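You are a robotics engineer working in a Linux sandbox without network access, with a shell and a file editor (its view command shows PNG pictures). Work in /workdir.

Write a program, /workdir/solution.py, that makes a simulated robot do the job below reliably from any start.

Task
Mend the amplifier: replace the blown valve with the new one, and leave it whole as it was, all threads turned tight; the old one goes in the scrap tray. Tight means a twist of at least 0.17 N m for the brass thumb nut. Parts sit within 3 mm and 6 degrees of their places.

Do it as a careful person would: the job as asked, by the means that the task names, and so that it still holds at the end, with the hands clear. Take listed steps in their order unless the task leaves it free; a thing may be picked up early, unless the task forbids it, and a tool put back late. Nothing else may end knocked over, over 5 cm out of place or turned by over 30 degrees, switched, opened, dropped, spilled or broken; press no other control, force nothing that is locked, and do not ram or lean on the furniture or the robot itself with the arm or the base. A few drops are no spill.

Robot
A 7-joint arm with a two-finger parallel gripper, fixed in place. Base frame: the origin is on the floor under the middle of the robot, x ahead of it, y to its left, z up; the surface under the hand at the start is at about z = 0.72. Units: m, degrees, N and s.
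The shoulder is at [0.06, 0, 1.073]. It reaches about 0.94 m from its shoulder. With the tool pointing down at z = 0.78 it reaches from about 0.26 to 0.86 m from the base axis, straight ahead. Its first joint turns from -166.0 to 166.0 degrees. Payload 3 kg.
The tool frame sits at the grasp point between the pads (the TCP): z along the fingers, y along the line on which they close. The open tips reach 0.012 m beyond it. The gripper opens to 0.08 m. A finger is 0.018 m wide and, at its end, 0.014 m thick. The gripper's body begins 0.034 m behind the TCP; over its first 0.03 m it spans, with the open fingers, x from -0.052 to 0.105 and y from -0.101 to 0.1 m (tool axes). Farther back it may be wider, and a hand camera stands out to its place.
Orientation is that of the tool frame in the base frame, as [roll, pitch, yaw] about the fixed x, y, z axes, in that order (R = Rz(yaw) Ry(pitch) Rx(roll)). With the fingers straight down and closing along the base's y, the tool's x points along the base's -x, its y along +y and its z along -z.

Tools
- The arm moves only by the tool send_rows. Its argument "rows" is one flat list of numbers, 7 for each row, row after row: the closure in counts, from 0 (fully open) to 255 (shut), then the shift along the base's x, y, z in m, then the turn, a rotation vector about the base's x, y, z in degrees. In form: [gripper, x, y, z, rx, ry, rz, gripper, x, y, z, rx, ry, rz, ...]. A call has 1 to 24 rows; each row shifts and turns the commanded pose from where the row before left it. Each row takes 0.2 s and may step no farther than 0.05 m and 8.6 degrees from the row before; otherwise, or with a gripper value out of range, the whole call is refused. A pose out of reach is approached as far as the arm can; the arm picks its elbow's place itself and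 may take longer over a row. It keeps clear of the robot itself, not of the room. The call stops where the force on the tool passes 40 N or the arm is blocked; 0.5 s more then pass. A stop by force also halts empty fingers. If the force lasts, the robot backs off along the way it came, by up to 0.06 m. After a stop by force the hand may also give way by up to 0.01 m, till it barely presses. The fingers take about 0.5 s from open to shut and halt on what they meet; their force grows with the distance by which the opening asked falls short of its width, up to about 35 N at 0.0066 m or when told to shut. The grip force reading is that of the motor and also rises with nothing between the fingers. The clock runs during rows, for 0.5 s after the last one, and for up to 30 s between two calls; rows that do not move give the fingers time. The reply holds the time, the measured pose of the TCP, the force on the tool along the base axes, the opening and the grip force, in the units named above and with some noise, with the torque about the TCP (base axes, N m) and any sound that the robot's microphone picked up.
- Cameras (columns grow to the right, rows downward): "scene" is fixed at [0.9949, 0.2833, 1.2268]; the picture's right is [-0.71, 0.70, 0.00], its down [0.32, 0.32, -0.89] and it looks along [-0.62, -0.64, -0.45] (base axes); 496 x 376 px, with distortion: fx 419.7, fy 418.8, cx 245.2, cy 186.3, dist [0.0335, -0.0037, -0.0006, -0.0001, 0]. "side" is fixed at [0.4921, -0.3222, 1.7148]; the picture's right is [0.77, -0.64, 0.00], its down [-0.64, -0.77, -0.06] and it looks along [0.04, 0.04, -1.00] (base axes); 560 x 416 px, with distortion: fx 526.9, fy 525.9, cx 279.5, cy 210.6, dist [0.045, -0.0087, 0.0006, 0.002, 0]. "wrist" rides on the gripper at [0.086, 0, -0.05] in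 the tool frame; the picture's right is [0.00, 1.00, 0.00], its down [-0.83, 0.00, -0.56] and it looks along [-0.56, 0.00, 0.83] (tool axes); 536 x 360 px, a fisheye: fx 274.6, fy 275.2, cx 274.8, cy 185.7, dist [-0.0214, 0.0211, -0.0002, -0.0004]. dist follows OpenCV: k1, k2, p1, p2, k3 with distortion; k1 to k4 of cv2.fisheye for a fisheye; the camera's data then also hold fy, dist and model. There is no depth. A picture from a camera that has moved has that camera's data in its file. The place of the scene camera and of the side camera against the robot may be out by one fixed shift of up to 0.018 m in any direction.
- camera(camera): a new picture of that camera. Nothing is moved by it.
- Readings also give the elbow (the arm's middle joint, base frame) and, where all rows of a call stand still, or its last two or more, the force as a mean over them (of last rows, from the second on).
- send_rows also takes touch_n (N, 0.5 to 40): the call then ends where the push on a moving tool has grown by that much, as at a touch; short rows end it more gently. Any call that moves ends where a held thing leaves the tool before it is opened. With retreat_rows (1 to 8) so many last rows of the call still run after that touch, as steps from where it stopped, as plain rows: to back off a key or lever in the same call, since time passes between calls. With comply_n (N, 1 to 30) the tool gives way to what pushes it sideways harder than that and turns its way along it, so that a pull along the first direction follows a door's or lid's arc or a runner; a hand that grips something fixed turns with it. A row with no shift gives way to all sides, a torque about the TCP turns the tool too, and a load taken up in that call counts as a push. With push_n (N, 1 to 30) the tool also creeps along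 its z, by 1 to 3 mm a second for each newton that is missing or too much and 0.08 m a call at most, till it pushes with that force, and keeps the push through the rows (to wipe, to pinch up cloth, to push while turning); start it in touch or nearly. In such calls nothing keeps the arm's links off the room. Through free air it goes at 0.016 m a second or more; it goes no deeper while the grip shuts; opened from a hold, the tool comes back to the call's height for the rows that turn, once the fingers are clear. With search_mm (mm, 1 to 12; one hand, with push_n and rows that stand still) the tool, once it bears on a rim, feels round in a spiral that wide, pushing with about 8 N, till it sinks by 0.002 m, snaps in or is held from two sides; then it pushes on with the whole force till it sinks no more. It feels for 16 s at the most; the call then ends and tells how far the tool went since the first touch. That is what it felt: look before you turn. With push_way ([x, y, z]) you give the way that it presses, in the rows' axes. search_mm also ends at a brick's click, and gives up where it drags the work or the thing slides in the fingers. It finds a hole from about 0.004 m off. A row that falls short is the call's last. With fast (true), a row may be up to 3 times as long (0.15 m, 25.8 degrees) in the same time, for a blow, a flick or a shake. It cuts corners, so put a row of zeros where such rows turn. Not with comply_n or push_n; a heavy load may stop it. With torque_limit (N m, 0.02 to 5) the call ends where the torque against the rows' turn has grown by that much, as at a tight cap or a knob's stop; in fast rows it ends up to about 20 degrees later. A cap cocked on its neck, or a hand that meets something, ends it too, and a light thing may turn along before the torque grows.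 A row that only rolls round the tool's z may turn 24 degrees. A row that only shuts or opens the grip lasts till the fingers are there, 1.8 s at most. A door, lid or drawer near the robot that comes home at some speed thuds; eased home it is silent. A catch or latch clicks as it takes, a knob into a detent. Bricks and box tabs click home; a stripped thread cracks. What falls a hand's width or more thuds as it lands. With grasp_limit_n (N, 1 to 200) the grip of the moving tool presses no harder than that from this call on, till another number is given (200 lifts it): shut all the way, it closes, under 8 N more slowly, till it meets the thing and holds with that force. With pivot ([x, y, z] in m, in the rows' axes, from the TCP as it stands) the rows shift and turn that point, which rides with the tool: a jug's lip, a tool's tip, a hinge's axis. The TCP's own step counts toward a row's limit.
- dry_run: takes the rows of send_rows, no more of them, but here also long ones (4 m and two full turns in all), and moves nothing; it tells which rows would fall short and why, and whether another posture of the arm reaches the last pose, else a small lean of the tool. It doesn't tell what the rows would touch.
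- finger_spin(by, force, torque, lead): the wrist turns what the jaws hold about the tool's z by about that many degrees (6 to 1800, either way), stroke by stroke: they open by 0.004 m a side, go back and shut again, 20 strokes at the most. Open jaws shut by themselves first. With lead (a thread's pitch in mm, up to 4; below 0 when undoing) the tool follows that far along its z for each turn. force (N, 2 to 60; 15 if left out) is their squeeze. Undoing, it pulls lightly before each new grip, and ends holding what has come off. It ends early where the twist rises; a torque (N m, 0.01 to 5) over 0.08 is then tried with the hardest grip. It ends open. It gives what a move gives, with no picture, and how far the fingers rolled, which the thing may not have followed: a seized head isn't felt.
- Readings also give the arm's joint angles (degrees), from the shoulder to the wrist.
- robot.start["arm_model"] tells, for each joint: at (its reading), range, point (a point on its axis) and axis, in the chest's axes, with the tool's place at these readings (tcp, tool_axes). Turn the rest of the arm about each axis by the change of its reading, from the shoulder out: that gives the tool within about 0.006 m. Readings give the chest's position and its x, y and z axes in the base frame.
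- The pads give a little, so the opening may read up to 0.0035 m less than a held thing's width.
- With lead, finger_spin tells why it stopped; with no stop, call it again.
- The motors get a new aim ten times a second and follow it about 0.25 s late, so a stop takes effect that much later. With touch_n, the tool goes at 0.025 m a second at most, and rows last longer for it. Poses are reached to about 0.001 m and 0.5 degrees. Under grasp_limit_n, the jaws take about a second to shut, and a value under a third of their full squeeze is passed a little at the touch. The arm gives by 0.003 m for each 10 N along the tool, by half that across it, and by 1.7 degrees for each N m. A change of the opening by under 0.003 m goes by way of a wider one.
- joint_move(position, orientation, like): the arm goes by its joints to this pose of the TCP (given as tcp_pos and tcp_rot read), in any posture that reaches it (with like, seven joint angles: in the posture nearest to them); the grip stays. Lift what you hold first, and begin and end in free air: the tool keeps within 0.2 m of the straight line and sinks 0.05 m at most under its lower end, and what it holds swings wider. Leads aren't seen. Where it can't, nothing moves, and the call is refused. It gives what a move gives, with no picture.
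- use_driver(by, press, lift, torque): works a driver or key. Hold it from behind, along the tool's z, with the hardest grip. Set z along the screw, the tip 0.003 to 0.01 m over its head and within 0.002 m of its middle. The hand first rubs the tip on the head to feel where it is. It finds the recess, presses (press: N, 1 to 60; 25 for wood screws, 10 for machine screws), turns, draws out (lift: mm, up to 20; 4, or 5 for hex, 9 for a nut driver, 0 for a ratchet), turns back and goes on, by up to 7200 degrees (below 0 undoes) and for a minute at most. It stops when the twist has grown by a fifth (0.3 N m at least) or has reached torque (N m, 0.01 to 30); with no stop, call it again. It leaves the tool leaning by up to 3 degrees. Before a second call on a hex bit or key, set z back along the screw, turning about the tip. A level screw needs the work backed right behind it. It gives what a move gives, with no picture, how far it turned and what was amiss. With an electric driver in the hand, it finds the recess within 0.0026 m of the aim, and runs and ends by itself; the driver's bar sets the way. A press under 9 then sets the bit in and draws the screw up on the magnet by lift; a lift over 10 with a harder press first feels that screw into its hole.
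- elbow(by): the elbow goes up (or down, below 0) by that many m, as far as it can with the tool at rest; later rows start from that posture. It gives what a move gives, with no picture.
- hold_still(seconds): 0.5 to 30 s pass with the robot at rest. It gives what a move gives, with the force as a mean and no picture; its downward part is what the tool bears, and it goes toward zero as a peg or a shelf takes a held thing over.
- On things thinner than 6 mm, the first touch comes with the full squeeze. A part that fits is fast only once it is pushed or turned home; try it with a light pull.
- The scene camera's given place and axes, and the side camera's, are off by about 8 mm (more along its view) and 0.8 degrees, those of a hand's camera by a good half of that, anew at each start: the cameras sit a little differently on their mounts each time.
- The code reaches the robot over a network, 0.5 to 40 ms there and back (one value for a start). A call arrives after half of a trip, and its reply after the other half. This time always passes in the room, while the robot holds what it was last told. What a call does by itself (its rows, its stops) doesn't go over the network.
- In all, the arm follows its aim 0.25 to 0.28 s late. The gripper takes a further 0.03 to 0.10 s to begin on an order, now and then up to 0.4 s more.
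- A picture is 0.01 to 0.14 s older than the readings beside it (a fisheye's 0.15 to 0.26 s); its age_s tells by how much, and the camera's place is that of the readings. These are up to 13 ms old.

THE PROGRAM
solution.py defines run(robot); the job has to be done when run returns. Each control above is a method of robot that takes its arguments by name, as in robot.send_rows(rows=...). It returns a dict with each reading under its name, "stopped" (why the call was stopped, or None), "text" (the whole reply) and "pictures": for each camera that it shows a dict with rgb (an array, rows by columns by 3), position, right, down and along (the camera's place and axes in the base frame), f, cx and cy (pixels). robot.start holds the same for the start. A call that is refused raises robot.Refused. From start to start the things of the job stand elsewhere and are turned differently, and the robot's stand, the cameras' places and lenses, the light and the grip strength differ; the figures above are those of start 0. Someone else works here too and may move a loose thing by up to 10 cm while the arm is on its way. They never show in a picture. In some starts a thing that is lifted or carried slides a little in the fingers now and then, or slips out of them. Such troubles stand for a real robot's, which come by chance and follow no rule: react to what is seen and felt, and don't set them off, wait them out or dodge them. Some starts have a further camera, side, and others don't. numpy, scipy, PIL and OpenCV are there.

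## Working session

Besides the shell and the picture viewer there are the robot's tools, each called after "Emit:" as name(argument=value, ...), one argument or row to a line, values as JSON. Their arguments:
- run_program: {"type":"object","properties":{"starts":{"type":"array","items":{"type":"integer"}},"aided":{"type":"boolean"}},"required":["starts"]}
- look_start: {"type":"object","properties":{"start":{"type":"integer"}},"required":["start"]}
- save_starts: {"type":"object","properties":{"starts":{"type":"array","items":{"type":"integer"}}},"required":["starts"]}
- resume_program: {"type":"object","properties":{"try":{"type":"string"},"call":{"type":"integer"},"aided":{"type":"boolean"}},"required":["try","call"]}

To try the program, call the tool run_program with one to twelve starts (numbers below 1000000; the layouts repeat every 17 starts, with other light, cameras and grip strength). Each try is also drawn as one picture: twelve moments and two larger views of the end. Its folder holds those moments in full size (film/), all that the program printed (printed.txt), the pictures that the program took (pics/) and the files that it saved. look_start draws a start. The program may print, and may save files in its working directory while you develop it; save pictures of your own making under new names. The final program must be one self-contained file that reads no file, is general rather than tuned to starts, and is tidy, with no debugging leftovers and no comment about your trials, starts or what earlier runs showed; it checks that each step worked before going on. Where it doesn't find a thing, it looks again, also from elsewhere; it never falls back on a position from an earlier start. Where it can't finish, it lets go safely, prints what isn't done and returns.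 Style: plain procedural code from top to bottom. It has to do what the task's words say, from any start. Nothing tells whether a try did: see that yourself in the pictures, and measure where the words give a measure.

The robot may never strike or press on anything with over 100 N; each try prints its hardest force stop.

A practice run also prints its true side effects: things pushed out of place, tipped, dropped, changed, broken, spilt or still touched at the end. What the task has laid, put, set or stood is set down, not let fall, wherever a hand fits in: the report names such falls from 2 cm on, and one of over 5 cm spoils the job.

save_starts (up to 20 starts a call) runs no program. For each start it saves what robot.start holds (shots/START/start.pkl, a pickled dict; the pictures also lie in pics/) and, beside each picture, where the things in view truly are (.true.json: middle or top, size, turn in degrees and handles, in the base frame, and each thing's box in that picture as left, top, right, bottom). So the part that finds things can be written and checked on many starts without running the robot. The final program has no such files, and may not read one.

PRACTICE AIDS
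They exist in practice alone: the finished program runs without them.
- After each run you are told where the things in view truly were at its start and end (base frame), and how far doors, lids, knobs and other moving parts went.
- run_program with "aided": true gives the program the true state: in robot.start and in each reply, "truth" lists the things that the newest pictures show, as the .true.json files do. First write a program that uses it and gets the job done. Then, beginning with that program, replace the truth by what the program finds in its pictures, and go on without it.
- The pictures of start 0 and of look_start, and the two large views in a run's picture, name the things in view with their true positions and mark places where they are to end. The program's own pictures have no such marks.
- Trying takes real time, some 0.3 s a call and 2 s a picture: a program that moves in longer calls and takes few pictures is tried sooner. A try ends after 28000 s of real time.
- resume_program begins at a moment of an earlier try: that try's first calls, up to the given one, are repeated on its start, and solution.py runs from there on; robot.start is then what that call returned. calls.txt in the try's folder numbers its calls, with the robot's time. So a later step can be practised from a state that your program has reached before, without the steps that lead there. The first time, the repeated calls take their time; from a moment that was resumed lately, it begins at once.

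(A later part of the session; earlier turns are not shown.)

```bash
cd /workdir; cat src/g_steps.py
```

```text
# ---------------------------------------------------------------- turning the nuts

def nut_room(name):
    """A nut's grip point, a lean that clears the cage, the best yaw, and the two ends of a stroke."""
    point, choices = grip_point(name, seat_of(name)), []
    yaws = bearing(point) + np.arange(-115.0, 206.0, 5.0)
    for rank, lean in enumerate((-30.0, -26.0, -22.0, 38.0, 45.0, 52.0)):
        arm = np.array([min(arm_room(point + rise * UP, yaw, lean) for rise in (0.0, 0.05)) for yaw in yaws])
        pushes = np.sign(lean) * np.array([0.0, PAD_MIDDLE - STROKE, PAD_MIDDLE + STROKE])
        gaps = np.array([[clearance(point + push * heading(yaw), yaw, lean, 0.038, (name,), above=point[2] + 0.002) if room > 3.0 else 0.0
                          for push in pushes] for yaw, room in zip(yaws, arm)])
        values = 1000.0 * np.minimum(gaps.min(axis=1), 0.003) + 0.5 * np.minimum(arm, 18.0) - 0.2 * rank
        labels, count = ndimage.label(gaps[:, 0] > 0.0015)
        for span in (np.flatnonzero(labels == label) for label in range(1, count + 1)):
            best = max(span, key=lambda index: values[index] - 0.1 * abs(index - span.mean()))
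            choices += [(values[best] + 1.5 * min(len(span), 8), lean, yaws[span], yaws[best])] if len(span) > 2 else []
    if not choices:
        raise Trouble(f"there is no room for the hand at the {name}")
    _, lean, span, yaw = max(choices, key=lambda one: one[0])
    return point, lean, yaw, max(span[0], span.mean() - 18.0), min(span[-1], span.mean() + 18.0)


def roll_nut(name, point, yaw, lean, rounds):
    """Roll a nut between the loose pads, stroking it with each in turn: about five rounds undo it by a turn."""
    short = min(0.001 * state["knocks"][name], 0.003)
    along, across = (STROKE - short) * np.sign(rounds) * heading(yaw), 0.0036 * heading(yaw + 90.0)
    rise = np.clip(0.0002 * (state["rolled"][name] + rounds / 2), 0.0, THREAD)
    settle(point + rise * UP + (PAD_MIDDLE + short) * np.sign(lean) * heading(yaw), yaw, lean, 0.0008)
    strokes = [row(width=0.027), row(along - across)]
    strokes += [row(-2 * along), row(2 * across), row(2 * along), row(-2 * across)] * abs(rounds)
    if not send(strokes + [row(across - along)]):
        state["knocks"][name] += 1
        raise Trouble(f"the hand was stopped at the {name}")
    state["rolled"][name] += rounds


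def regrip_nut(name, point, yaw, lean):
    """Turn the open jaws round a nut to a yaw and shut them; gives the grip point as the jaws have centred it."""
    jaws(0.034)
    move(point, yaw, lean)
    settle(point, yaw, lean)
    jaws(0.0)
    if not fits_jaws(name):
        raise Trouble(f"the fingers did not close on the {name}")
    return centred(point)


def centred(point):
    """The point, moved along the jaws' line to where the gripped thing has drawn the hand."""
    across = heading(state["yaw"] + 90.0)
    return point + across * ((state["tcp"] - point) @ across)


def twist_nut(degrees):
    """Turn the gripped nut clockwise in small steps; true if it withstood well over the twist asked for."""
    twists, count = [], max(4, int(degrees / 5.0))
    for _ in range(count):
        if not shift((0.0, 0.0, 0.0), (0.0, 0.0, -degrees / count)):
            raise Trouble("the hand was stopped at the nut")
        twists.append(state["reply"]["torque"][2])
        if len(twists) > 1 and np.mean(twists[-2:]) > 0.34:
            break
    return np.mean(sorted(twists)[-2:]) > 0.26


# ---------------------------------------------------------------- the steps of the job

def take_off_nut(name):
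    if name not in state["fitted"]:
        return
    check_amplifier()
    point, lean, yaw, low, high = nut_room(name)
    grasp(name, point, low, lean)
    point = centred(point)
    shift((0.0, 0.0, 0.0), (0.0, 0.0, high - low))
    jaws(0.034)
    move(point, yaw, lean)
    while state["rolled"][name] < 25:
        roll_nut(name, point, yaw, lean, 5)
    for _ in range(8):
        roll_nut(name, point, yaw, lean, 3)
        regrip_nut(name, point + THREAD * UP, yaw, lean)
        before = force_now()[2]
        shift(0.003 * UP, step=0.001)
        if force_now()[2] - before > -3.0:
            lift(name, thing(state["tcp"] - GRIPS["nut"][0] * UP, yaw))
            return park(name, lean)
        shift(-0.003 * UP)
        jaws(0.034)
    raise Trouble(f"the {name} does not come off")


def take_out(name, lean=0.0):
    """Lift a part off the amplifier."""
    check_amplifier()
    place = seat_of(name)
    grasp(name, grip_point(name, place), seat_yaw(name, lean), lean)
    lift(name, place)


def take_off(name):
    if name in state["fitted"]:
        take_out(name)
        park(name, 0.0)


def tray_pose(name, leans):
    """A place in the tray that the hand reaches, with its yaw and the first of the leans that serves."""
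    tray = world["tray"]
    spots = local(tray, block(np.arange(-0.03, 0.031, 0.015), (-0.015, 0.0, 0.015), (0.004,)))
    for lean in leans:
        for spot in sorted(spots, key=lambda one: apart(one, tray["at"])):
            point = spot + GRIPS["valve"][0] * UP
            yaw = roomiest(name, point, all_round(bearing(spot)), lean, 12.0)
            if yaw is not None:
                return thing(spot, yaw), yaw, lean
    raise Trouble("the tray is out of reach")


def scrap(name):
    if "tray" in state["unsure"]:
        find("tray")
    if name not in state["fitted"]:
        if name in state["unsure"]:
            find(name)
        if np.all(np.abs(within(world["tray"], world[name]["at"])[:2]) < (0.05, 0.038)):
            return
    place, yaw, lean = tray_pose(name, (0.0, -10.0, -20.0, -30.0))
    if name in state["fitted"]:
        take_out(name, lean)
    else:
        fetch(name, lean)
    travel(grip_point(name, place) + 0.07 * UP, yaw, lean)
    confirm("tray")
    set_down(name, place, yaw, lean)
    if not attempt(confirm, "tray"):
        state["unsure"].add(name)
        state["fallen"].add(name)
        raise Trouble(f"the {name} may have missed the tray")


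def put_on(name):
    if name in state["fitted"]:
        take_off(name)
    check_amplifier()
    fetch(name)
    seat(name, seat_yaw(name), 0.0)
    if abs(top_height(name)) > 0.003:
        raise Trouble(f"the {name} does not sit right")


def put_on_nut(name):
    check_amplifier()
    point, lean, yaw, low, high = nut_room(name)
    if name not in state["fitted"]:
        fetch(name, lean)
        seat(name, yaw, lean)
        state["rolled"][name] = 33
    grasp(name, point + np.clip(0.0002 * state["rolled"][name], 0.0, THREAD) * UP, yaw, lean)
    point = centred(point)
    jaws(0.034)
    while state["rolled"][name] > 3:
        roll_nut(name, point, yaw, lean, -5)
    firm = 0
    for _ in range(10):
        if not firm:
            roll_nut(name, point, yaw, lean, -4)
        regrip_nut(name, point, high, lean)
        firm += twist_nut(high - low)
        jaws(0.034)
        move(point, yaw, lean)
        if firm == 2:
            jaws(0.04)
            shift(0.045 * UP, step=0.012)
            return
    raise Trouble(f"the {name} does not come tight")


def let_go():
    """Leave the hand empty and clear after a step went wrong."""
    name = state.get("held")
    if name and is_held():
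        shift(np.clip(TABLE + DECK + sum(GRIPS[kind(name)][::4]) - state["tcp"][2], 0.0, GRIPS[kind(name)][4]) * UP, step=0.005)
    for _ in range(3):
        if "held" in state and is_held() and attempt(park, name):
            return
    if "held" in state:
        if is_held():
            touch_down(0.3)
        world[name] = thing(at_height(state["tcp"], support(name, state["tcp"])), state["yaw"] - state["twist"])
        state["unsure"].add(name)
        state["fallen"].add(name)
        del state["held"], state["load"]
    jaws(min(0.08, max(state["width"] + 0.015, 0.035)))
    if clearance(state["tcp"], state["yaw"], state["lean"], state["width"], (name,)) < 0.02:
        shift(0.045 * UP, step=0.01)


def withdraw(_):
    travel(high_point(bearing(state["tcp"])), bearing(state["tcp"]))


def run(robot):
    state.clear()
    world.clear()
    state.update(robot=robot, closure=0.0, mount=np.zeros(6), unsure=set(), fallen=set(), doubted={}, tried=[],
                 rolled=Counter(), knocks=Counter(), fitted={"left nut", "right nut", "cage", "shield", "blown valve"})
    note(robot.start)
    steps = [(survey, "parts", "find"), (take_off_nut, "left nut", "take off"), (take_off_nut, "right nut", "take off"),
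             (take_off, "cage", "take off"), (take_off, "shield", "take off"), (scrap, "blown valve", "scrap"),
             (put_on, "new valve", "put in"), (put_on, "shield", "put on"), (put_on, "cage", "put on"),
             (put_on_nut, "left nut", "do up"), (put_on_nut, "right nut", "do up"), (withdraw, "hand", "withdraw")]
    for number, (step, name, _) in enumerate(steps):
        for _ in range(6):
            if attempt(gather) and attempt(step, name):
                break
            attempt(let_go)
        else:
            attempt(withdraw, "hand")
            print("Not done: " + ", ".join(f"{verb} the {part}" for _, part, verb in steps[number:]) + ".")
            return
    print("The amplifier is mended.")
```

```bash
cd /workdir; cat src/d_fit.py
```

```text
# ---------------------------------------------------------------- fitting shapes to pictures

def lathe(profile):
    """Corners of a round body given by (radius, height) pairs."""
    return np.array([radius * heading(angle) + z * UP for radius, z in profile for angle in range(0, 360, 12)])


def block(xs, ys, zs):
    return np.array([(x, y, z) for x in xs for y in ys for z in zs])


def ball(radius, step):
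    return radius * lathe([(np.cos(angle), np.sin(angle)) for angle in np.radians(np.arange(-90, 91, step))])


def rounded(xs, ys, zs, radius):
    return (block(*[(low + radius, high - radius) for low, high in (xs, ys, zs)])[:, None] + ball(radius, 30)[::2]).reshape(-1, 3)


DOME = ball(0.0107, 12) + 0.0425 * UP
SHIELD_HOLE = lathe([(0.0063, 0.062)])

# For each kind of thing: the layer that shows it, the image in which its outline is a step, and its convex bodies.
LOOKS = {
    "amplifier": ("red", "red", [rounded((-0.1298, 0.1298), (-0.0386, 0.1106), (0.005, 0.0475), 0.004)]),
    "cage": ("grey", "any", [block((-0.066, 0.066), (-0.026, 0.026), (0.0, 0.088)), block((-0.12, 0.12), (-0.014, 0.014), (0.0, 0.002))]),
    "shield": ("grey", "any", [lathe([(0.015, 0.0), (0.015, 0.062)]), lathe([(0.015, 0.062)]), lathe([(0.015, 0.0)])]),
    "valve": ("grey", "any", [np.vstack([lathe([(0.01, 0.007), (0.0108, 0.008)]), DOME]), DOME]),
    "nut": ("yellow", "yellow", [lathe([(0.0126, 0.005), (0.0126, 0.0135)]), lathe([(0.0065, 0.0), (0.0065, 0.0045)])]),
    "tray": ("yellow", "yellow", [rounded((-0.064, 0.064), (-0.049, 0.049), (0.0, 0.028), 0.004)]),
    "holder": ("wood", "any", [block((-0.04, 0.04), (-0.04, 0.04), (0.0, 0.008)), block((-0.023, 0.023), (-0.023, 0.023), (0.008, 0.026))]),
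}
LARGE = ("amplifier", "cage", "tray")

# The heights at which a standing thing is sought, and the range and step of the turns that are tried.
SLICES = {"amplifier": [0.03], "cage": [0.002, 0.03, 0.07], "tray": [0.016], "holder": [0.02], "nut": [0.008],
          "valve": [0.012, 0.028, 0.046], "shield": [0.05, 0.06]}
TURNS = {"amplifier": (360, 6), "cage": (180, 6), "tray": (180, 10), "holder": (90, 10)}


def riders(name, place):
    """The parts that now sit on the amplifier, each at its seat."""
    return {part: thing(local(place, SEATS[part]), place["yaw"]) for part in state["fitted"] if name == "amplifier"}


def free_pixels(picture, name, level):
    """The part of a picture that the hand leaves free, and the known things that could hide this one at a level or pass for it."""
    mask, layer = picture["open"].copy(), LOOKS[kind(name)][0]
    spread = np.linspace(-1.0, 1.0, 5)
    for other, place in world.items():
        for x, y, half_x, half_y, radius, bottom, top in SOLIDS[kind(other)] if other != name else []:
            hides = name != "amplifier" and place["at"][2] + top > level + 0.002
            if LOOKS[kind(other)][0] == layer or (hides and (layer == "grey" or name in state["fallen"])):
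                corners = block(x + (half_x + radius) * spread, y + (half_y + radius) * spread, (bottom, top))
                paint(mask, project(picture, placed(other, place, corners)), 0.0, 5 if layer == "grey" else 2)
    return mask


def level_map(pictures, masks, layer, grid):
    """A layer's mean over the pictures, at a grid of points."""
    total, weight = 0.0, 0.0
    for picture, mask in zip(pictures, masks):
        pixels = project(picture, grid)
        shown = sample(mask, pixels)
        total, weight = total + shown * sample(picture[layer], pixels), weight + shown
    return total / np.maximum(weight, min(1.5, len(pictures)))


def square_grid(middle, reach, step):
    steps = np.arange(-round(reach / step), round(reach / step) + 1) * step
    return np.stack([*np.meshgrid(middle[0] + steps, middle[1] + steps, indexing="ij"), np.full((len(steps),) * 2, TABLE)], axis=-1)


def on_table(point):
    return "table" not in state or cv2.pointPolygonTest(state["table"]["rim"], (float(point[0]), float(point[1])), True) > 0.015


def sweep_level(pictures, masks, name, grid, step):
    """Scored places on a level grid: the thing's layer should fill its solids and end around them."""
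    layer = LOOKS[kind(name)][0]
    stencil = square_grid((0.0, 0.0), 0.18 if kind(name) in LARGE else 0.06, step)
    poses = [(yaw, False) for yaw in range(0, *TURNS.get(kind(name), (1, 1)))]
    poses += [(yaw, True) for yaw in range(0, 180, 15) if size(name)[0]]
    maps = {z: level_map(pictures, masks, layer, grid + z * UP) for z in SLICES[kind(name)] + [0.012] * poses[-1][1]}
    found = []
    for yaw, lying in poses:
        heights = [0.012] if lying else SLICES[kind(name)]
        gaps = np.array([distance_to(name, thing(TABLE * UP, yaw, lying), stencil + z * UP) for z in heights])
        inside = np.array([ndimage.binary_fill_holes(gap < (0.002 if kind(name) in LARGE else -0.001)) for gap in gaps])
        outside = (gaps > 0.012) & (gaps < 0.026) & ~inside
        kernels = (inside / inside.sum() - (1.8 if kind(name) in ("valve", "shield") else 1.0) * outside / outside.sum()).astype(np.float32)
        score = sum(cv2.filter2D(maps[z], -1, kernel, borderType=cv2.BORDER_CONSTANT) for z, kernel in zip(heights, kernels))
        peaks = (score == cv2.dilate(score, np.ones((7, 7)))) & (score > 0.15)
        found += [(value, thing(point, yaw, lying)) for value, point in zip(score[peaks], grid[peaks])]
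    return found


def sweep(pictures, name, around, reach, count):
    """The likeliest places of a thing on the table; one that has fallen may also rest on another."""
    step = 0.006 if kind(name) in LARGE else 0.003
    grid, found = square_grid(around, reach + 0.05, step), []
    highest = TABLE + (0.0 if name not in state["fallen"] else 0.2 if kind(name) == "nut" else DECK + 0.001)
    for level in [one for one in np.unique(support(name, grid)) if one <= highest]:
        masks = [free_pixels(picture, name, level) for picture in pictures]
        found += sweep_level(pictures, masks, name, grid + (level - TABLE) * UP, step)
    places = []
    for value, place in sorted(found, key=lambda one: -one[0]):
        at = place["at"]
        rivals = [other["at"] for _, other in places if other["lying"] == place["lying"]]
        if len(rivals) == count or apart(at, around) > reach or not (kind(name) in ("amplifier", "tray") or on_table(at)):
            continue
        taken = any(distance_to(other, world[other], at + 0.015 * UP) < -0.002 for other in world if other != name)
        again = any(np.linalg.norm(at - other) < 0.015 for other in rivals)
        if not taken and not again and at[2] < support(name, at) + 0.003:
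            places.append((value, place))
    return places


def outline(picture, name, place, body, scene):
    """Points of a body's outline that the picture shows (in the thing's frame), and the outward way at each."""
    lens = camera_pose(picture)[0]
    rays = placed(name, place, body) - lens
    ring = body[cv2.convexHull((rays[:, :2] / np.maximum(-rays[:, 2:], 0.005)).astype(np.float32), returnPoints=False)[:, 0]]
    ring = np.vstack([ring, ring[:1]])
    run = np.concatenate([[0.0], np.cumsum(np.linalg.norm(np.diff(ring, axis=0), axis=1))])
    marks = np.linspace(0.0, run[-1], int(np.clip(run[-1] / 0.003, 40, 120)), endpoint=False)
    points, ahead = (np.stack([np.interp(marks + more, run, ring[:, i]) for i in range(3)], axis=1) for more in (0.0, 0.001))
    pixels = project(picture, placed(name, place, points))
    along = project(picture, placed(name, place, ahead)) - pixels
    normals = along[:, ::-1] * (1.0, -1.0) / (np.linalg.norm(along, axis=1, keepdims=True) + 1e-9)
    normals *= np.sign(np.sum(normals * (pixels - pixels.mean(axis=0))))
    shown = (sample(picture["open"], pixels[None])[0] > 0.99) & ~hidden(lens, placed(name, place, points), scene)
    return points[shown], normals[shown]


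def outlines(pictures, name, place, only=None):
    """All outlines of a thing, for the amplifier with its nuts, or only one body's: (picture, step image, points, normals)."""
    scene = {**world, name: place, **riders(name, place)}
    _, step_image, own = LOOKS[kind(name)]
    if kind(name) == "valve":
        del scene[name]
        own = own[:1] if place["lying"] else own
    bodies = [(step_image, body) for body in (own if only is None else [only])]
    bodies += [("yellow", LOOKS["nut"][2][0] + SEATS[part]) for part in riders(name, place) if kind(part) == "nut"]
    found = [(picture, layer, *outline(picture, name, place, body, scene)) for picture in pictures for layer, body in bodies]
    return [one for one in found if len(one[2])]


def agreement(pictures, name, place, shifts, only=None):
    """How well the pictures' edges run along the outline, from -1 to 1, for each shift of the place."""
    total, count = np.zeros(len(shifts)), 10.0
    for picture, _, points, normals in outlines(pictures, name, place, only):
        grain = sample(picture["grain"], project(picture, placed(name, place, points) + shifts[:, None]))
        doubled = np.stack([normals[:, 0] ** 2 - normals[:, 1] ** 2, 2.0 * normals[:, 0] * normals[:, 1]], axis=1)
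        total, count = total + np.sum(grain * doubled, axis=(1, 2)), count + len(points)
    return total / count


def valve_ends(pictures, name, place):
    """A lying valve's middle and the way its top points: its pins are stripes along it, its discs stripes across."""
    along, across = np.meshgrid(np.arange(-100, 101) * 0.0005, np.arange(-14, 15) * 0.0005)
    strip = local(place, np.stack([along, across, np.full(along.shape, size(name)[0])], axis=-1))
    stripes, busy = 0.0, 0.0
    for picture in pictures:
        lengthwise, crosswise = (np.mean(slope ** 2, axis=0) for slope in np.gradient(sample(picture["steps"]["any"].mean(axis=2), project(picture, strip))))
        total = lengthwise + crosswise + 0.5 * np.mean(lengthwise + crosswise)
        stripes, busy = stripes + (lengthwise - crosswise) / total, busy + (lengthwise + crosswise) / total
    choices = []
    for way in (1.0, -1.0):
        for middle in np.arange(-0.014, 0.0141, 0.001):
            mm = 1000.0 * way * (along[0] - middle)
            pattern = np.interp(mm, (-30, -27, -16, -12.5, -10, 4, 7, 14, 17), (0.0, 1.0, 1.0, -1.0, 0.0, 0.0, -1.0, -0.8, 0.0))
            extent = np.interp(np.abs(mm), (6, 12, 27, 31, 35, 36), (-1.0, 1.0, 1.0, -1.0, -1.0, 0.0))
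            choices.append((stripes @ pattern + 0.5 * busy @ extent, way, middle))
    _, way, middle = max(choices)
    return thing(place["at"] + middle * heading(place["yaw"]), place["yaw"] + 90.0 * (1.0 - way), True)


def shield_ends(pictures, name, place):
    """Which way a shield's top is: that end has a small hole in a flat face, the other is all open."""
    shifts = block(*[np.arange(-4, 5) * 0.0005] * 2, [0.0])
    holed = agreement(pictures, name, place, shifts, SHIELD_HOLE).max()
    if not place["lying"]:
        return dict(place, inverted=bool(holed < 0.27))
    other = moved_by(place, 0.0, 180.0)
    return place if holed > agreement(pictures, name, other, shifts, SHIELD_HOLE).max() else other


def by_holder(name, point):
    return kind(name) in ("valve", "nut") and "holder" in world and apart(point, world["holder"]["at"]) < 0.07


def rests(name, place):
    """The heights at which a thing near a place may rest: it may be in the holder, or a nut may be back on its stud."""
    if by_holder(name, place["at"]):
        return TABLE + np.array([0.0, 0.008, 0.017, 0.026])
    if kind(name) == "nut" and not place["lying"] and apart(place["at"], seat_of(name)["at"]) < 0.012:
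        return seat_of(name)["at"][2] + np.array([THREAD, RIM])
    return [place["at"][2]]


def snap(pictures, name, place):
    """The place nearby whose outline agrees best with the pictures."""
    heights, steps = rests(name, place), np.arange(-0.009, 0.0091, 0.0015)
    turns = np.arange(-2, 3) * 6.0 if place["lying"] else [0.0] if size(name)[0] else np.arange(-2, 3) * 3.0
    shifts = block(*[(2.0 if len(heights) > 2 else 1.0) * steps] * 2, [0.0])
    if place["lying"] and kind(name) == "valve":
        shifts = steps[:, None] * heading(place["yaw"] + 90.0)
        if place["at"][2] > TABLE + 0.03:
            turns = np.arange(-3, 4) * 6.0
            turns, shifts = [*turns, *(turns + 180.0)], local(place, block(1.4 * steps, steps, [0.0])) - place["at"]
    choices = []
    for height, turn in product(heights, turns):
        start = moved_by(place, (height - place["at"][2]) * UP, turn)
        values = agreement(pictures, name, start, shifts)
        choices.append((values.max(), moved_by(start, shifts[values.argmax()])))
    return max(choices, key=lambda one: one[0])


def nearest_steps(picture, layer, pixels, normals, reach):
    """Where the picture has a step near each outline point, and how clear it is."""
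    offsets = np.arange(-reach - 1.0, reach + 1.01, 0.5)
    profile = sample(picture["steps"][layer], pixels[:, None] + normals[:, None] * offsets[:, None])
    slope = profile[:, :-2] - profile[:, 2:]
    slope = np.linalg.norm(slope, axis=2) / 1.7 if layer == "any" else slope
    offsets = offsets[1:-1]
    best = np.clip(np.argmax(slope * np.exp(-0.5 * (offsets / reach) ** 2), axis=1), 1, len(offsets) - 2)
    before, peak, after = (slope[np.arange(len(best)), best + i] for i in (-1, 0, 1))
    between = np.clip(0.5 * (before - after) / np.minimum(before - 2 * peak + after, -1e-6), -1.5, 1.5)
    return pixels + normals * (offsets[best] + 0.5 * between)[:, None], ramp(peak, 0.008, 0.05)


def refine(pictures, name, place, reaches=(3.0, 2.0, 1.5), calibrate=False):
    """Move a place, and the camera's mount if asked, till the outlines lie on the pictures' steps."""
    for reach in reaches:
        marks = [(picture, points, normals, *nearest_steps(picture, layer, project(picture, placed(name, place, points)), normals, reach))
                 for picture, layer, points, normals in outlines(pictures, name, place)]

        def moved(change):
            return moved_by(place, 0.001 * at_height(change, 0.0), 0.5 * change[2])

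        def mount(change):
            return state["mount"] + change[3:] * np.repeat([0.001, 0.004], 3) if calibrate else state["mount"]

        def misses(change):
            return np.concatenate([0.1 * change[:3], mount(change) * np.repeat([100.0, 60.0], 3)] + [
                clear * np.sum((project(picture, placed(name, moved(change), points), mount(change)) - found) * normals, axis=1)
                for picture, points, normals, found, clear in marks])

        change = optimize.least_squares(misses, np.zeros(9 if calibrate else 3), loss="cauchy", f_scale=0.3 * reach, max_nfev=15).x
        place, state["mount"] = moved(change), mount(change)
    return place
```

```bash
cd /workdir; cat src/e_find.py; cat dev/x9.py
```

```text
# ---------------------------------------------------------------- finding things

# Sets of views, each as the hand's yaw from the bearing and its lean.
ASKANCE = ((-35.0, 0.0), (35.0, 0.0))
ALL_SIDES = ASKANCE + ((130.0, 20.0), (185.0, 25.0))


def candidates(pictures, name, around, reach, count):
    """Where the pictures may show a thing, each place with a score, the best first."""
    found = []
    for fill, place in sweep(pictures, name, around, reach, count):
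        value, place = snap(pictures, name, place)
        found.append((value + 0.4 * fill, place))
    return sorted(found, key=lambda one: -one[0])


def fit_of(pictures, name, place):
    return agreement(pictures, name, place, np.zeros((1, 3)))[0]


def high_view(angle):
    travel(high_point(angle), angle, 8.0)
    return take_picture()


def overview(angle):
    """Pictures of the table from high up, around a bearing."""
    return [high_view(angle + turn) for turn in sorted((-24.0, 0.0, 24.0), reverse=bool(bearing(state["tcp"]) > angle))]


def red_bearings():
    """Look round, farther and farther to both sides, and give the bearing of whatever is red on the table."""
    first, grid = bearing(state["tcp"]), square_grid(SHOULDER, 0.85, 0.01) + 0.03 * UP
    for turn in (0.0, -35.0, 35.0, -70.0, 70.0, -105.0, 105.0):
        if abs(first + turn) < 120.0:
            picture = high_view(first + turn) if turn or "amplifier" in world else take_picture()
            red = ndimage.binary_opening(level_map([picture], [picture["open"]], "red", grid) > 0.5, iterations=2)
            labels, count = ndimage.label(red & (np.abs(np.linalg.norm((grid - SHOULDER)[..., :2], axis=-1) - 0.57) < 0.27))
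            if count:
                yield float(np.clip(bearing(grid[labels == 1 + np.bincount(labels[labels > 0] - 1).argmax()].mean(axis=0)), -115.0, 115.0))


def set_amplifier(place):
    world["amplifier"] = place
    world.update(riders("amplifier", place))


def amplifier_view(number):
    aim, turn, distance = [((0.0, 0.02), 90.0, 0.3), ((-0.08, 0.01), 20.0, 0.21), ((0.08, 0.01), 160.0, 0.21)][number]
    return look_at(on_amplifier(*aim, DECK), world["amplifier"]["yaw"] + turn, 10.0, distance)


def find_amplifier():
    """Find the amplifier, and learn from its outline how the camera sits on the hand."""
    for angle in red_bearings():
        state["mount"] = np.zeros(6)
        pictures = overview(angle)
        found = candidates(pictures, "amplifier", SHOULDER + 0.6 * heading(angle), 0.35, 6)
        if not found or found[0][0] < 0.5:
            continue
        set_amplifier(found[0][1])
        pictures += [amplifier_view(number) for number in range(3)]
        set_amplifier(refine(pictures, "amplifier", world["amplifier"], (12.0, 8.0, 5.0, 3.0, 2.0, 1.5), calibrate=True))
        if min(fit_of([one], "amplifier", world["amplifier"]) for one in pictures[3:]) > 0.5:
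            return pictures
    raise Trouble("the amplifier was not found")


def check_amplifier():
    """Measure the amplifier's place anew, as it shifts under the work; the more it has, the more looks it gets."""
    pictures, former = [], world["amplifier"]
    for number in range(3):
        pictures.append(amplifier_view(number))
        tries = [refine(pictures, "amplifier", world["amplifier"], (12.0, 8.0, 5.0, 3.0, 2.0, 1.5)[first:]) for first in range(4)]
        place = max(tries, key=lambda one: fit_of(pictures, "amplifier", one))
        if min(fit_of([one], "amplifier", place) for one in pictures) < 0.5:
            find_amplifier()
            return
        set_amplifier(place)
        if apart(place["at"], former["at"]) < 0.0015 and abs(place["yaw"] - former["yaw"]) < 0.7:
            return


def posture(pictures, name, place):
    """Two more looks, from close by and from opposite sides, tell which way up a round thing is."""
    world[name] = place
    middle = place["at"] + size(name)[0] * UP if place["lying"] else place["at"] + size(name)[1] / 2 * UP
    side = bearing(middle) + 90.0 if not place["lying"] else place["yaw"] + 90.0 * (kind(name) == "valve")
    sides = sorted((side, side + 180.0), key=lambda yaw: abs(wrist_yaw(middle, yaw) - state["yaw"]))
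    low = kind(name) == "nut" or (name == "shield" and place["lying"])
    close = [look_at(middle, yaw, -12.0 if low else 0.0, 0.14 if name == "shield" else 0.125, name) for yaw in sides]
    if kind(name) == "valve":
        return valve_ends(close, name, snap(pictures + close, name, place)[1])
    choices = [place]
    if kind(name) == "nut":
        choices = [thing(place["at"], inverted=inverted) for inverted in (False, True)] + [thing(place["at"], yaw, True) for yaw in range(0, 360, 30)]
    _, place = max((snap(pictures + close, name, one) for one in choices), key=lambda one: one[0])
    place = refine(pictures + close, name, place)
    return shield_ends(close, name, place) if name == "shield" else place


def inspect(name, around, views=ASKANCE):
    """Look for a thing near a point; true if it was found. Seen from the holder's side, one beside it stands out from it."""
    large = kind(name) in ("cage", "tray", "holder")
    for _ in range(3):
        aim = around + 0.025 * UP
        side = direction(aim - world["holder"]["at"]) if by_holder(name, aim) else bearing(aim)
        pictures = [look_at(aim, side + turn, lean, 0.26 if large else 0.18 + 0.001 * lean) for turn, lean in views]
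        found = candidates(pictures, name, around, 0.15, 3)
        if not found or found[0][0] < (0.5 if name in state["fallen"] else 0.45):
            return False
        place = found[0][1]
        if apart(place["at"], around) > 0.035:
            around = place["at"]
            continue
        former = world.get(name, place)["yaw"]
        place = posture(pictures, name, place) if place["lying"] or kind(name) in ("nut", "shield") else refine(pictures, name, place)
        if not place["lying"]:
            place["yaw"] = former if size(name)[0] else wrap(2.0 * place["yaw"], 2.0 * former) / 2.0
        world[name] = place
        return True
    return False


def search_places(name):
    """Where to look for a loose thing, and how: where it was last known, where wider looks suggest, and behind the amplifier."""
    if name in world:
        last = world[name]["at"]
        if name not in state["fallen"]:
            yield last, ASKANCE
        yield last, ALL_SIDES
    for turn in (0.0, -40.0, 40.0):
        world.pop(name, None)
        pictures = overview(bearing(world["amplifier"]["at"]) + turn)
        spots = [place["at"] for _, place in candidates(pictures, name, world["amplifier"]["at"], 0.55, 3)]
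        spots += [world["holder"]["at"]] if kind(name) == "valve" and "holder" in world else []
        for spot in spots:
            if apart(spot, SHOULDER) < 0.95:
                yield spot, ALL_SIDES if apart(spot, world["amplifier"]["at"]) < 0.2 else ASKANCE
        if not turn:
            yield from ((on_amplifier(x, 0.08, 0.0), ALL_SIDES) for x in (-0.12, 0.12))


def find(name):
    state["unsure"].add(name)
    if not any(inspect(name, spot, views) for spot, views in search_places(name)):
        raise Trouble(f"the {name} was not found")
    state["unsure"].remove(name)


def confirm(name):
    """A last look: has the thing stayed where it was? A place that was doubted and then found again is trusted."""
    pictures, at = [take_picture()], world[name]["at"]
    value, place = snap(pictures, name, world[name])
    doubtful = value < 0.2 or (fit_of(pictures, name, world[name]) < 0.6 * value and apart(place["at"], at) > 0.004)
    doubted = state["doubted"].pop(name, None)
    if doubtful and (doubted is None or apart(doubted, at) > 0.003):
        state["unsure"].add(name)
        state["doubted"][name] = at
        raise Trouble(f"the {name} is not where it was")


def map_table(pictures):
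    """Note how far each point of the table is from anything that is not bare table, and how leaning leaflets rise from it."""
    grid = square_grid(world["amplifier"]["at"], 0.65, 0.01)
    bare, paper = (np.max([blur(level_map([picture], [picture["open"]], layer, grid), 0.7) for picture in pictures], axis=0) > 0.4
                   for layer in ("bare", "paper"))
    room = 0.01 * ndimage.distance_transform_edt(ndimage.binary_closing(bare))
    labels = ndimage.label(room > 0.015)[0]
    top = labels == 1 + np.bincount(labels[labels > 0] - 1).argmax()
    paper &= ~top & (distance_to("amplifier", world["amplifier"], grid + 0.02 * UP) > 0.02)
    sheets = ndimage.grey_opening(ndimage.grey_closing(paper, 13), 11)
    state["table"] = {"grid": grid, "room": room, "rim": cv2.convexHull(grid[top][:, :2].astype(np.float32)),
                      "ground": TABLE + np.minimum(0.013 * ndimage.distance_transform_edt(sheets), 0.27)}


def survey(_):
    pictures = find_amplifier()
    map_table(pictures)
    for name in ("tray", "holder", "new valve"):
        found = candidates(pictures, name, world["amplifier"]["at"], 0.5, 3)
        if found and found[0][0] > (0.5 if name == "new valve" else 0.65):
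            world[name] = found[0][1]
    if "new valve" not in world and "holder" in world:
        world["new valve"] = thing(world["holder"]["at"])
    find("new valve")
    find("tray")
# practice only: let go of parts on purpose, to try the recovery
PLANS={0:{('left nut','lift',1):.025,('cage','lift',1):.035,('shield','lift',1):.035,('blown valve','lift',1):.03},
       1:{('right nut','lift',1):.025,('cage','down',1):0,('shield','down',1):0,('blown valve','down',1):0,('new valve','lift',1):.03,('shield','lift',2):.035,('cage','lift',2):.04},
       2:{('new valve','over',1):0,('shield','over',1):0,('cage','over',1):0,('left nut','over',1):0,('right nut','over',1):0},
       3:{('cage','lift',1):.09,('shield','lift',1):.065,('right nut','lift',1):.034,('left nut','lift',1):.034}}
_seen=Counter()
def _drop(tag):
    log('## DROP',tag); jaws(min(.08,state['width']+.014)); send([row()]*2); shift(.004*UP); jaws(0.0); brief('  dropped')
def _due(phase):
    name=state.get('held'); _seen[name,phase]+=1
    return state['plan'].get((name,phase,_seen[name,phase]))
_shift9=shift
def shift(by,*a,**k):
    r=_shift9(by,*a,**k)
    if _stack and _stack[-1].startswith('lift') and abs(by[2]-.02)<1e-9 and k.get('step')==.003:
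        h=_due('lift')
        if h is not None:
            _shift9((h-.02)*UP,step=.01); _drop('lift '+state['held']); return False
    return r
_travel9=travel
def travel(*a,**k):
    r=_travel9(*a,**k)
    if 'held' in state and _stack:
        phase={'set_down':'down','seat':'over'}.get(_stack[-1].split(':')[0])
        if phase and _due(phase) is not None:
            _drop(phase+' '+state['held']); raise Trouble('the hand was stopped on its way')
    return r
_survey9=survey
def survey(n):
    _survey9(n)
    a=world['amplifier']['at'][:2]
    state['plan']=PLANS[int(np.linalg.norm(np.array([[0.592, -0.238], [0.492, 0.359], [0.614, 0.284], [0.552, 0.496], [0.654, 0.332], [0.107, -0.484], [0.646, 0.246], [0.69, -0.099], [0.641, -0.152], [0.589, -0.219], [0.517, 0.363], [0.517, 0.382], [0.542, 0.382], [0.663, 0.432], [0.3, 0.596], [0.713, 0.371], [0.602, 0.264]])-a,axis=1).argmin())%4]
    log('plan',state['plan'])
```

```bash
cd /workdir; cat dev/dbg.py; for d in runs/049_* runs/050_* runs/051_*; do echo $d $(awk '/^==/{s=$0} /heard/{ if (s ~ /put_on shield/) print}' $d/log.txt | grep -o 'heard[^.]*' | tr '\n' ';'); done; head -30 runs/049_start61/log.txt | cut -c1-200
```

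```text
# ---------------------------------------------------------------- dev only
import pickle, time, traceback
np.set_printoptions(precision=4,suppress=True,linewidth=200)
def log(*a):
    with open('log.txt','a') as f: print(*a,file=f)
def brief(tag,ref=None):
    r=state['reply']; ex=[l for l in r['text'].split('\n') if not l.startswith(('t:','tcp','contact_f','torque','gripper_w','finger_f','joint','elbow','chest','mean f','stops so'))]; ex=[l.replace('the force on the tool changed by as much as was asked','touch').replace('stopped in row','row').split(';')[0].split(' (the read')[0] for l in ex]
    p=np.round((state['tcp']-ref)*1000,1) if ref is not None else state['tcp']
    log(tag,'t%.0f'%r['t'],'c%d'%_calls[0],p,'y%.0f l%.0f'%(state['yaw'],state['lean']),'F',r.get('mean force',r['contact_force']),'Tz',r['torque'][2],'w',r['gripper_width'],'q3 %.0f q6 %.0f'%(r['joint angles'][2],r['joint angles'][5]),[e[:110] for e in ex] or '')
_shots=[0]; _calls=[0]; _stack=[]
def _pl(p): return '(%.4f %.4f %.3f y%.1f%s)'%(*p['at'],p['yaw'],' L'*p['lying']+' INV'*p.get('inverted',False))
_TN={'cage':'valve cage','shield':'valve shield','left nut':'brass thumb nut','right nut':'brass thumb nut','tray':'scrap tray','holder':'spare valve holder','amplifier':'valve cage'}
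def _err(name,p):
    T=[t for t in state.get('truth') or [] if t['name']==_TN.get(name,name)]
    if name=='amplifier':
        T=[t for t in state.get('truth') or [] if t['name']=='practice amplifier']
        if not T: return ''
        e=(p['at']-T[0]['centre'])*1000; return 'e %.1f %.1f y%.1f'%(e@heading(p['yaw']),e@heading(p['yaw']+90),wrap(p['yaw']-T[0]['yaw']))
    if not T: return ''
    t=min(T,key=lambda t:apart(t.get('centre',t.get('top')),p['at'])); c=t.get('centre',t.get('top')); e=(p['at']-c)*1000
    return 'e %.1f %.1f tz %.3f tilt %s ty %s'%(e[0],e[1],c[2],t.get('tilt',0),t.get('yaw'))
def take_picture():
    r=state['robot'].camera(camera='wrist'); pic=dict(r['pictures']['wrist']); _calls[0]+=1
    if 'truth' in r: state['truth']=r['truth']
    name='w%03d'%_shots[0]; _shots[0]+=1
    pickle.dump(dict(pic=pic,p=state['tcp'],R=state['turn'].as_matrix(),width=state['width'],truth=r.get('truth'),tag='/'.join(_stack),mount=state.get('mount'),world={k:dict(v) for k,v in world.items()},t=state['reply']['t'],
        extra={k:state[k] for k in ('fitted','load','foot','held','tint','unsure') if k in state}),open(name+'.pkl','wb'))
    cv2.imwrite(name+'.png',pic['rgb'][:,:,::-1])
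    state['shot']=name
    p=prepared(pic); state['last']=p
    return p
def _wrap(name,before=None,after=None):
    fn=globals()[name]
    def inner(*a,**k):
        _stack.append(name+(':'+a[0] if a and isinstance(a[0],str) else ''))
        try:
            if before: before(*a,**k)
            r=fn(*a,**k)
            if after: after(r,*a,**k)
            return r
        except Trouble as e:
            if not getattr(e,'seen',0): e.seen=1; brief('!! %s: %s'%('/'.join(_stack),e))
            raise
        finally: _stack.pop()
    globals()[name]=inner
for _n in ('survey','take_off_nut','take_off','scrap','put_on','put_on_nut','tip_up','bring_over','find'):
    _wrap(_n,lambda n,_n=_n: log('==',_n,n,'t%.0f'%state['reply']['t'],'c%d'%_calls[0],'real %.0f'%(time.time()-state.setdefault('t0',time.time()))))
_wrap('let_go',lambda:brief('let_go'))
_note=note
def note(reply):
    _note(reply)
    if 'heard' in reply['text'] and 'tint' in state: brief('   send')
    return reply
def _sent(r,rows,**k):
    _calls[0]+=(len(rows)+23)//24
    t=state['reply']['text']
    if (not r and 'touch_n' not in k) or 'search_mm' in k: brief('   send')
_send=send
def send(rows,**k):
    r=_send(rows,**k); _sent(r,rows,**k); return r
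_wrap('candidates',None,lambda r,pics,name,*a: log('  cand',name,state['shot'],' '.join('%.2f%s'%(v,_pl(p)) for v,p in r[:3])))
_wrap('inspect',None,lambda r,name,*a: log('  inspect',name,r,r and _pl(world[name]),r and _err(name,world[name])))
_wrap('check_amplifier',None,lambda r: log('  amp',state['shot'],_pl(world['amplifier']),'%.2f'%fit_of([state['last']],'amplifier',world['amplifier']),_err('amplifier',world['amplifier'])))
_wrap('find_amplifier',None,lambda r: log('  amp',_pl(world['amplifier']),_err('amplifier',world['amplifier']),'mount',state['mount'][:3]*1000,np.degrees(state['mount'][3:])))
_confirm=confirm
def confirm(name):
    try: _confirm(name)
    finally:
        v,p=snap([state['last']],name,world[name]); log('  confirm',name,state['shot'],'%.2f near %.2f at %.1f'%(fit_of([state['last']],name,world[name]),v,1000*apart(p['at'],world[name]['at'])),_err(name,world[name]),
            ('held '+_err(state['held'],thing(state['tcp']+state['turn'].apply(state['foot'])))+' foot z %.3f'%(state['tcp']+state['turn'].apply(state['foot']))[2]) if 'held' in state else '')
_wrap('confirm')
_wrap('grasp',None,lambda r,name,point,*a: brief('  grasped',point))
_wrap('lift',None,lambda r,*a: brief('  lifted'))
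_wrap('release',lambda name,place: brief('  release '+_pl(place),place['at']-state['turn'].apply(state['foot'])))
_wrap('nut_room',None,lambda r,n: log('  nut_room',np.round(r[1:])))
_wrap('regrip_nut',None,lambda r,name,point,*a: brief('  regrip',point))
_wrap('force_now',None,lambda r: log('  force',r))
_wrap('top_height',None,lambda r,n: log('  top %.1f'%(1000*r)))
for _n in ('travel','park','set_down','seat','roll_nut','feel_on_seat'): _wrap(_n)
def _touched(r,*a):
    if any(s.startswith('seat') for s in _stack):
        name=state['held']; d=(state['tcp']+state['turn'].apply(state['foot'])-seat_of(name)['at'])*1000
        log('   hop',r,'x %.1f y %.1f z %.1f'%(d@heading(state['yaw']),d@heading(state['yaw']+90),d[2]),state['reply']['contact_force'],state['reply']['torque'])
_wrap('touch_down',None,_touched)
_shift=shift
def shift(by,turn=(0.0,0.0,0.0),*a,**k):
    r=_shift(by,turn,*a,**k)
    if turn[2]<0: state.setdefault('tw',[]).append(state['reply']['torque'][2])
    return r
_wrap('twist_nut',None,lambda r,d: log('  twist',r,state.pop('tw',None)))
def _extra(r,name,*a):
    if EXTRA and not world[name]['lying'] and name!='new valve':
        keep=dict(world[name]); log('  (extra look)',_pl(keep)); inspect(name,keep['at']+(.012,.01,0)); world[name]=keep
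_wrap('park',None,_extra)
EXTRA=False
_run=run
def run(robot):
    try: _run(robot)
    except Exception: log(traceback.format_exc()); print('CRASH',traceback.format_exc()[-300:])
    log('END t',state['reply']['t'],'real %.0f'%(time.time()-state['t0']))
runs/049_start60 heard: snap'];heard: snap'];
runs/049_start61 heard: snap', 'row 18: touch'];heard: snap', 'row 18: touch'];
runs/049_start62 heard: snap', 'row 21: touch'];heard: snap', 'row 21: touch'];heard: pop', 'row 20: touch'];
runs/049_start63 heard: snap', 'row 19: touch'];heard: snap', 'row 19: touch'];
runs/049_start64 heard: snap', 'row 18: touch'];heard: snap', 'row 18: touch'];
runs/049_start65 heard: snap', 'row 20: touch'];heard: snap', 'row 20: touch'];
runs/049_start66 heard: snap', 'row 18: touch'];heard: snap', 'row 18: touch'];
runs/049_start67 heard: snap', 'row 18: touch'];heard: snap', 'row 18: touch'];
runs/050_start68 heard: snap', 'row 19: touch'];heard: snap', 'row 19: touch'];
runs/050_start69 heard: snap'];heard: snap'];
runs/050_start70 heard: snap', 'row 17: touch'];heard: snap', 'row 17: touch'];
runs/050_start71 heard: snap', 'row 20: touch'];heard: snap', 'row 20: touch'];
runs/050_start72 heard: snap', 'row 18: touch'];heard: snap', 'row 18: touch'];
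runs/050_start73 heard: snap'];heard: snap'];
runs/050_start74 heard: snap', 'row 20: touch'];heard: snap', 'row 20: touch'];
runs/050_start75 heard: snap', 'row 19: touch'];heard: snap', 'row 19: touch'];
runs/050_start76 heard: snap', 'row 19: touch'];heard: snap', 'row 19: touch'];
runs/050_start81 heard: snap', 'row 19: touch'];heard: snap', 'row 19: touch'];
runs/050_start89 heard: snap', 'row 19: touch'];heard: snap', 'row 19: touch'];
runs/050_start98 heard: snap'];heard: snap'];
runs/051_start87
runs/051_start88 heard: snap', 'row 18: touch'];heard: snap', 'row 18: touch'];
runs/051_start90 heard: snap', 'row 19: touch'];heard: snap', 'row 19: touch'];
runs/051_start91 heard: snap', 'row 19: touch'];heard: snap', 'row 19: touch'];heard: snap', 'row 19: touch'];
runs/051_start92 heard: snap', 'row 20: touch'];heard: snap', 'row 20: touch'];
runs/051_start94
runs/051_start95 heard: snap', 'row 20: touch'];heard: snap', 'row 19: touch'];heard: snap', 'row 19: touch'];
runs/051_start96
== survey parts t0 c0 real -0
  cand amplifier w003 0.89(0.5193 0.3582 0.720 y291.0) 0.54(0.5088 0.3507 0.720 y300.0) 0.54(0.5868 0.3852 0.720 y111.0)
  amp (0.5162 0.3631 0.720 y291.3)  mount [ 1.405  -1.9617  0.9248] [-0.169   0.636  -0.2718]
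  cand tray w006 1.21(0.7307 0.2161 0.720 y144.0)
  cand holder w006 1.04(0.3707 0.5311 0.720 y36.0) 0.52(0.6797 0.6556 0.720 y13.0)
  cand new valve w006 0.76(0.4127 0.6676 0.720 y0.0) 0.70(0.4112 0.6871 0.720 y90.0 L) 0.42(0.6475 0.2646 0.720 y30.0 L)
== find new valve t19 c13 real 30
  cand new valve w008 0.78(0.4127 0.6691 0.720 y0.0) 0.46(0.4113 0.6822 0.720 y93.0 L) 0.30(0.5246 0.7435 0.720 y129.0 L)
  inspect new valve True (0.4122 0.6684 0.720 y0.0) 
== find tray t28 c17 real 40
  cand tray w010 1.21(0.7292 0.2146 0.720 y147.0)
  inspect tray True (0.7307 0.2160 0.720 y145.6) 
== take_off_nut left nut t35 c21 real 48
  amp w011 (0.5160 0.3633 0.720 y291.4) 0.76 
  nut_room [-30. -37. -55. -19.]
  confirm amplifier w012 0.64 near 0.64 at 0.0  
  grasped t53 c32 [ 0.4 -0.1  0. ] y-55 l-30 F [-0.11, -0.51, 0.21] Tz 0.02 w 0.0238 q3 -42 q6 48 
  regrip t102 c57 [ 0.1 -0.4 -0.3] y-37 l-30 F [0.1, -0.24, 0.05] Tz 0.0 w 0.0237 q3 -41 q6 35 
  force [-0.06 -0.09 -0.03]
  force [ 0.09 -0.14 -0.52]
  lifted t108 c62 [0.4779 0.4617 0.8314] y-37 l-30 F [-0.4, 0.0, -0.4] Tz 0.03 w 0.0237 q3 -44 q6 38 
  release (0.3862 0.3745 0.720 y-37.3) t120 c66 [0.  0.  0.2] y-37 l-30 F [-0.5, -0.3, -0.4] Tz -0.02 w 0.0237 q3 -43 q6 19 ['row 4: touch']
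== take_off_nut right nut t123 c68 real 150
  amp w013 (0.5157 0.3630 0.720 y291.5) 0.78 
  nut_room [-30.  83.  65. 101.]
  confirm amplifier w014 0.65 near 0.65 at 0.0  
  grasped t142 c78 [ 0.5 -0.4  0.2] y65 l-30 F [0.91, -0.87, 0.12] Tz -0.04 w 0.0238 q3 -7 q6 19 
  regrip t189 c100 [ 0.  -0.1  0. ] y83 l-30 F [-0.62, 0.23, 0.03] Tz 0.02 w 0.0238 q3 -7 q6 29 
  force [-0.74  0.06  0.34]
  force [ -0.15  -2.32 -10.35]
```

```bash
cd /workdir; awk '/^== put_on new valve/{p=1} /^== put_on cage/{p=0} p' runs/049_start62/log.txt | cut -c1-220; echo; awk '/^== put_on new valve/{p=1} /^== put_on cage/{p=0} p' runs/049_start61/log.txt | cut -c1-220; ls runs/049_start62 | head -5; cat runs/049_start62/printed.txt
```

```text
== put_on new valve t408 c222 real 532
  amp w023 (0.5156 0.3816 0.720 y255.0) 0.73 
  confirm new valve w024 0.52 near 0.52 at 0.0  
  grasped t426 c234 [0.4 0.3 0.6] y0 l-0 F [-0.09, 0.26, 0.0] Tz -0.03 w 0.0213 q3 31 q6 30 
  lifted t429 c236 [0.3732 0.4622 0.8041] y0 l-0 F [-0.5, -0.2, -0.2] Tz -0.01 w 0.0213 q3 35 q6 34 
  confirm amplifier w025 0.69 near 0.69 at 0.0  held  foot z 0.811
   send t455 c249 [0.528  0.4246 0.8129] y225 l0 F [1.9, 0.0, -0.5] Tz -0.04 w 0.0213 q3 62 q6 59 ['heard: snap', 'row 24: touch']
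   hop True x -1.7 y 0.2 z -0.7 [1.9, 0.0, -0.5] [-0.01, -0.01, -0.04]
  release (0.5271 0.4241 0.769 y255.0) t455 c251 [ 1.4  1.1 -0.7] y225 l0 F [1.9, 0.0, -0.5] Tz -0.04 w 0.0213 q3 62 q6 59 ['heard: snap', 'row 24: touch']
  top -0.2
== put_on shield t481 c261 real 615
  amp w026 (0.5156 0.3818 0.720 y254.9) 0.74 
  confirm shield w027 0.62 near 0.62 at 0.0  
  grasped t505 c276 [-0.4 -0.1  0.4] y30 l0 F [0.08, -0.07, 0.0] Tz 0.01 w 0.0295 q3 -1 q6 17 
  lifted t508 c278 [0.5468 0.0701 0.8397] y30 l0 F [1.0, 0.1, 0.1] Tz 0.0 w 0.0295 q3 -1 q6 26 
  confirm amplifier w028 0.67 near 0.67 at 0.0  held  foot z 0.837
   hop True x -0.6 y -0.1 z 10.4 [1.3, -0.2, -1.1] [-0.01, -0.11, -0.02]
   send t541 c296 [0.5284 0.4247 0.8174] y215 l-0 F [1.2, 0.1, -2.3] Tz 0.02 w 0.0295 q3 24 q6 39 ['heard: snap', 'row 21: touch']
   hop True x -0.9 y 0.4 z 0.0 [1.2, 0.1, -2.3] [0.12, -0.03, 0.02]
  release (0.5270 0.4243 0.768 y254.9) t541 c298 [0.9 0.2 0. ] y215 l-0 F [1.2, 0.1, -2.3] Tz 0.02 w 0.0295 q3 24 q6 39 ['heard: snap', 'row 21: touch']
   send t551 c302 [0.5308 0.4213 0.8421] y215 l-0 F [-0.4, 0.9, 0.2] Tz 0.01 w 0.0 q3 26 q6 42 ['heard: pop', 'row 20: touch']
  top -0.2

== put_on new valve t354 c196 real 416
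  amp w023 (0.5153 0.3633 0.720 y291.2) 0.76 
  confirm new valve w024 0.49 near 0.49 at 0.0  
  grasped t373 c208 [-1.   0.1  0.4] y-0 l0 F [0.12, 0.04, -0.12] Tz -0.01 w 0.021 q3 18 q6 53 
  lifted t376 c210 [0.4124 0.6683 0.8046] y-0 l0 F [0.5, 0.9, 0.2] Tz 0.01 w 0.0211 q3 19 q6 56 
  confirm amplifier w025 0.71 near 0.74 at 1.5  held  foot z 0.810
   send t395 c221 [0.4988 0.4054 0.8128] y-39 l0 F [-0.8, 0.0, 1.6] Tz -0.01 w 0.0212 q3 12 q6 33 ['heard: snap', 'row 22: touch']
   hop True x -0.3 y 0.5 z -0.6 [-0.8, 0.0, 1.6] [0.02, -0.03, -0.01]
  release (0.4994 0.4043 0.769 y291.2) t395 c222 [ 0.1  0.6 -0.6] y-39 l0 F [-0.8, 0.0, 1.6] Tz -0.01 w 0.0212 q3 12 q6 33 ['heard: snap', 'row 22: touch']
  top 0.1
== put_on shield t405 c229 real 474
  amp w026 (0.5153 0.3630 0.720 y291.2) 0.76 
  confirm shield w027 0.54 near 0.54 at 0.0  
  grasped t420 c239 [-0.7  0.3 -0.1] y-29 l0 F [0.23, 0.04, 0.07] Tz 0.05 w 0.0302 q3 13 q6 16 
  lifted t424 c241 [0.3052 0.4127 0.8394] y-29 l0 F [-0.3, 0.6, -1.2] Tz -0.02 w 0.0302 q3 20 q6 25 
  confirm amplifier w028 0.70 near 0.70 at 0.0  held  foot z 0.838
   send t444 c250 [0.4991 0.4043 0.8167] y-29 l0 F [0.7, 0.2, -1.8] Tz 0.0 w 0.0302 q3 14 q6 33 ['heard: snap', 'row 18: touch']
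   hop True x 0.5 y 0.1 z -0.2 [0.7, 0.2, -1.8] [0.16, -0.03, 0.0]
  release (0.4994 0.4040 0.768 y291.2) t444 c252 [ 0.4 -0.1 -0.2] y-29 l0 F [0.7, 0.2, -1.8] Tz 0.0 w 0.0302 q3 14 q6 33 ['heard: snap', 'row 18: touch']
  top -0.3
calls.txt
film
film.png
log.txt
pics
The amplifier is mended.
```

```bash
cd /workdir; for d in runs/04[3-9]_* runs/05*; do n=$(awk '/^==/{ if ($0 !~ /find/) s=$0} /heard/{ if (s ~ /put_on (shield|new valve)/) print}' $d/log.txt | grep -c 'pop'); [ "$n" != 0 ] && echo $d $n; done; ls runs/049_start62 | grep -v '^w0' 
```

```text
runs/043_start18 1
runs/043_start46 1
runs/047_start10 1
runs/049_start62 1
calls.txt
film
film.png
log.txt
pics
printed.txt
solution.py
```

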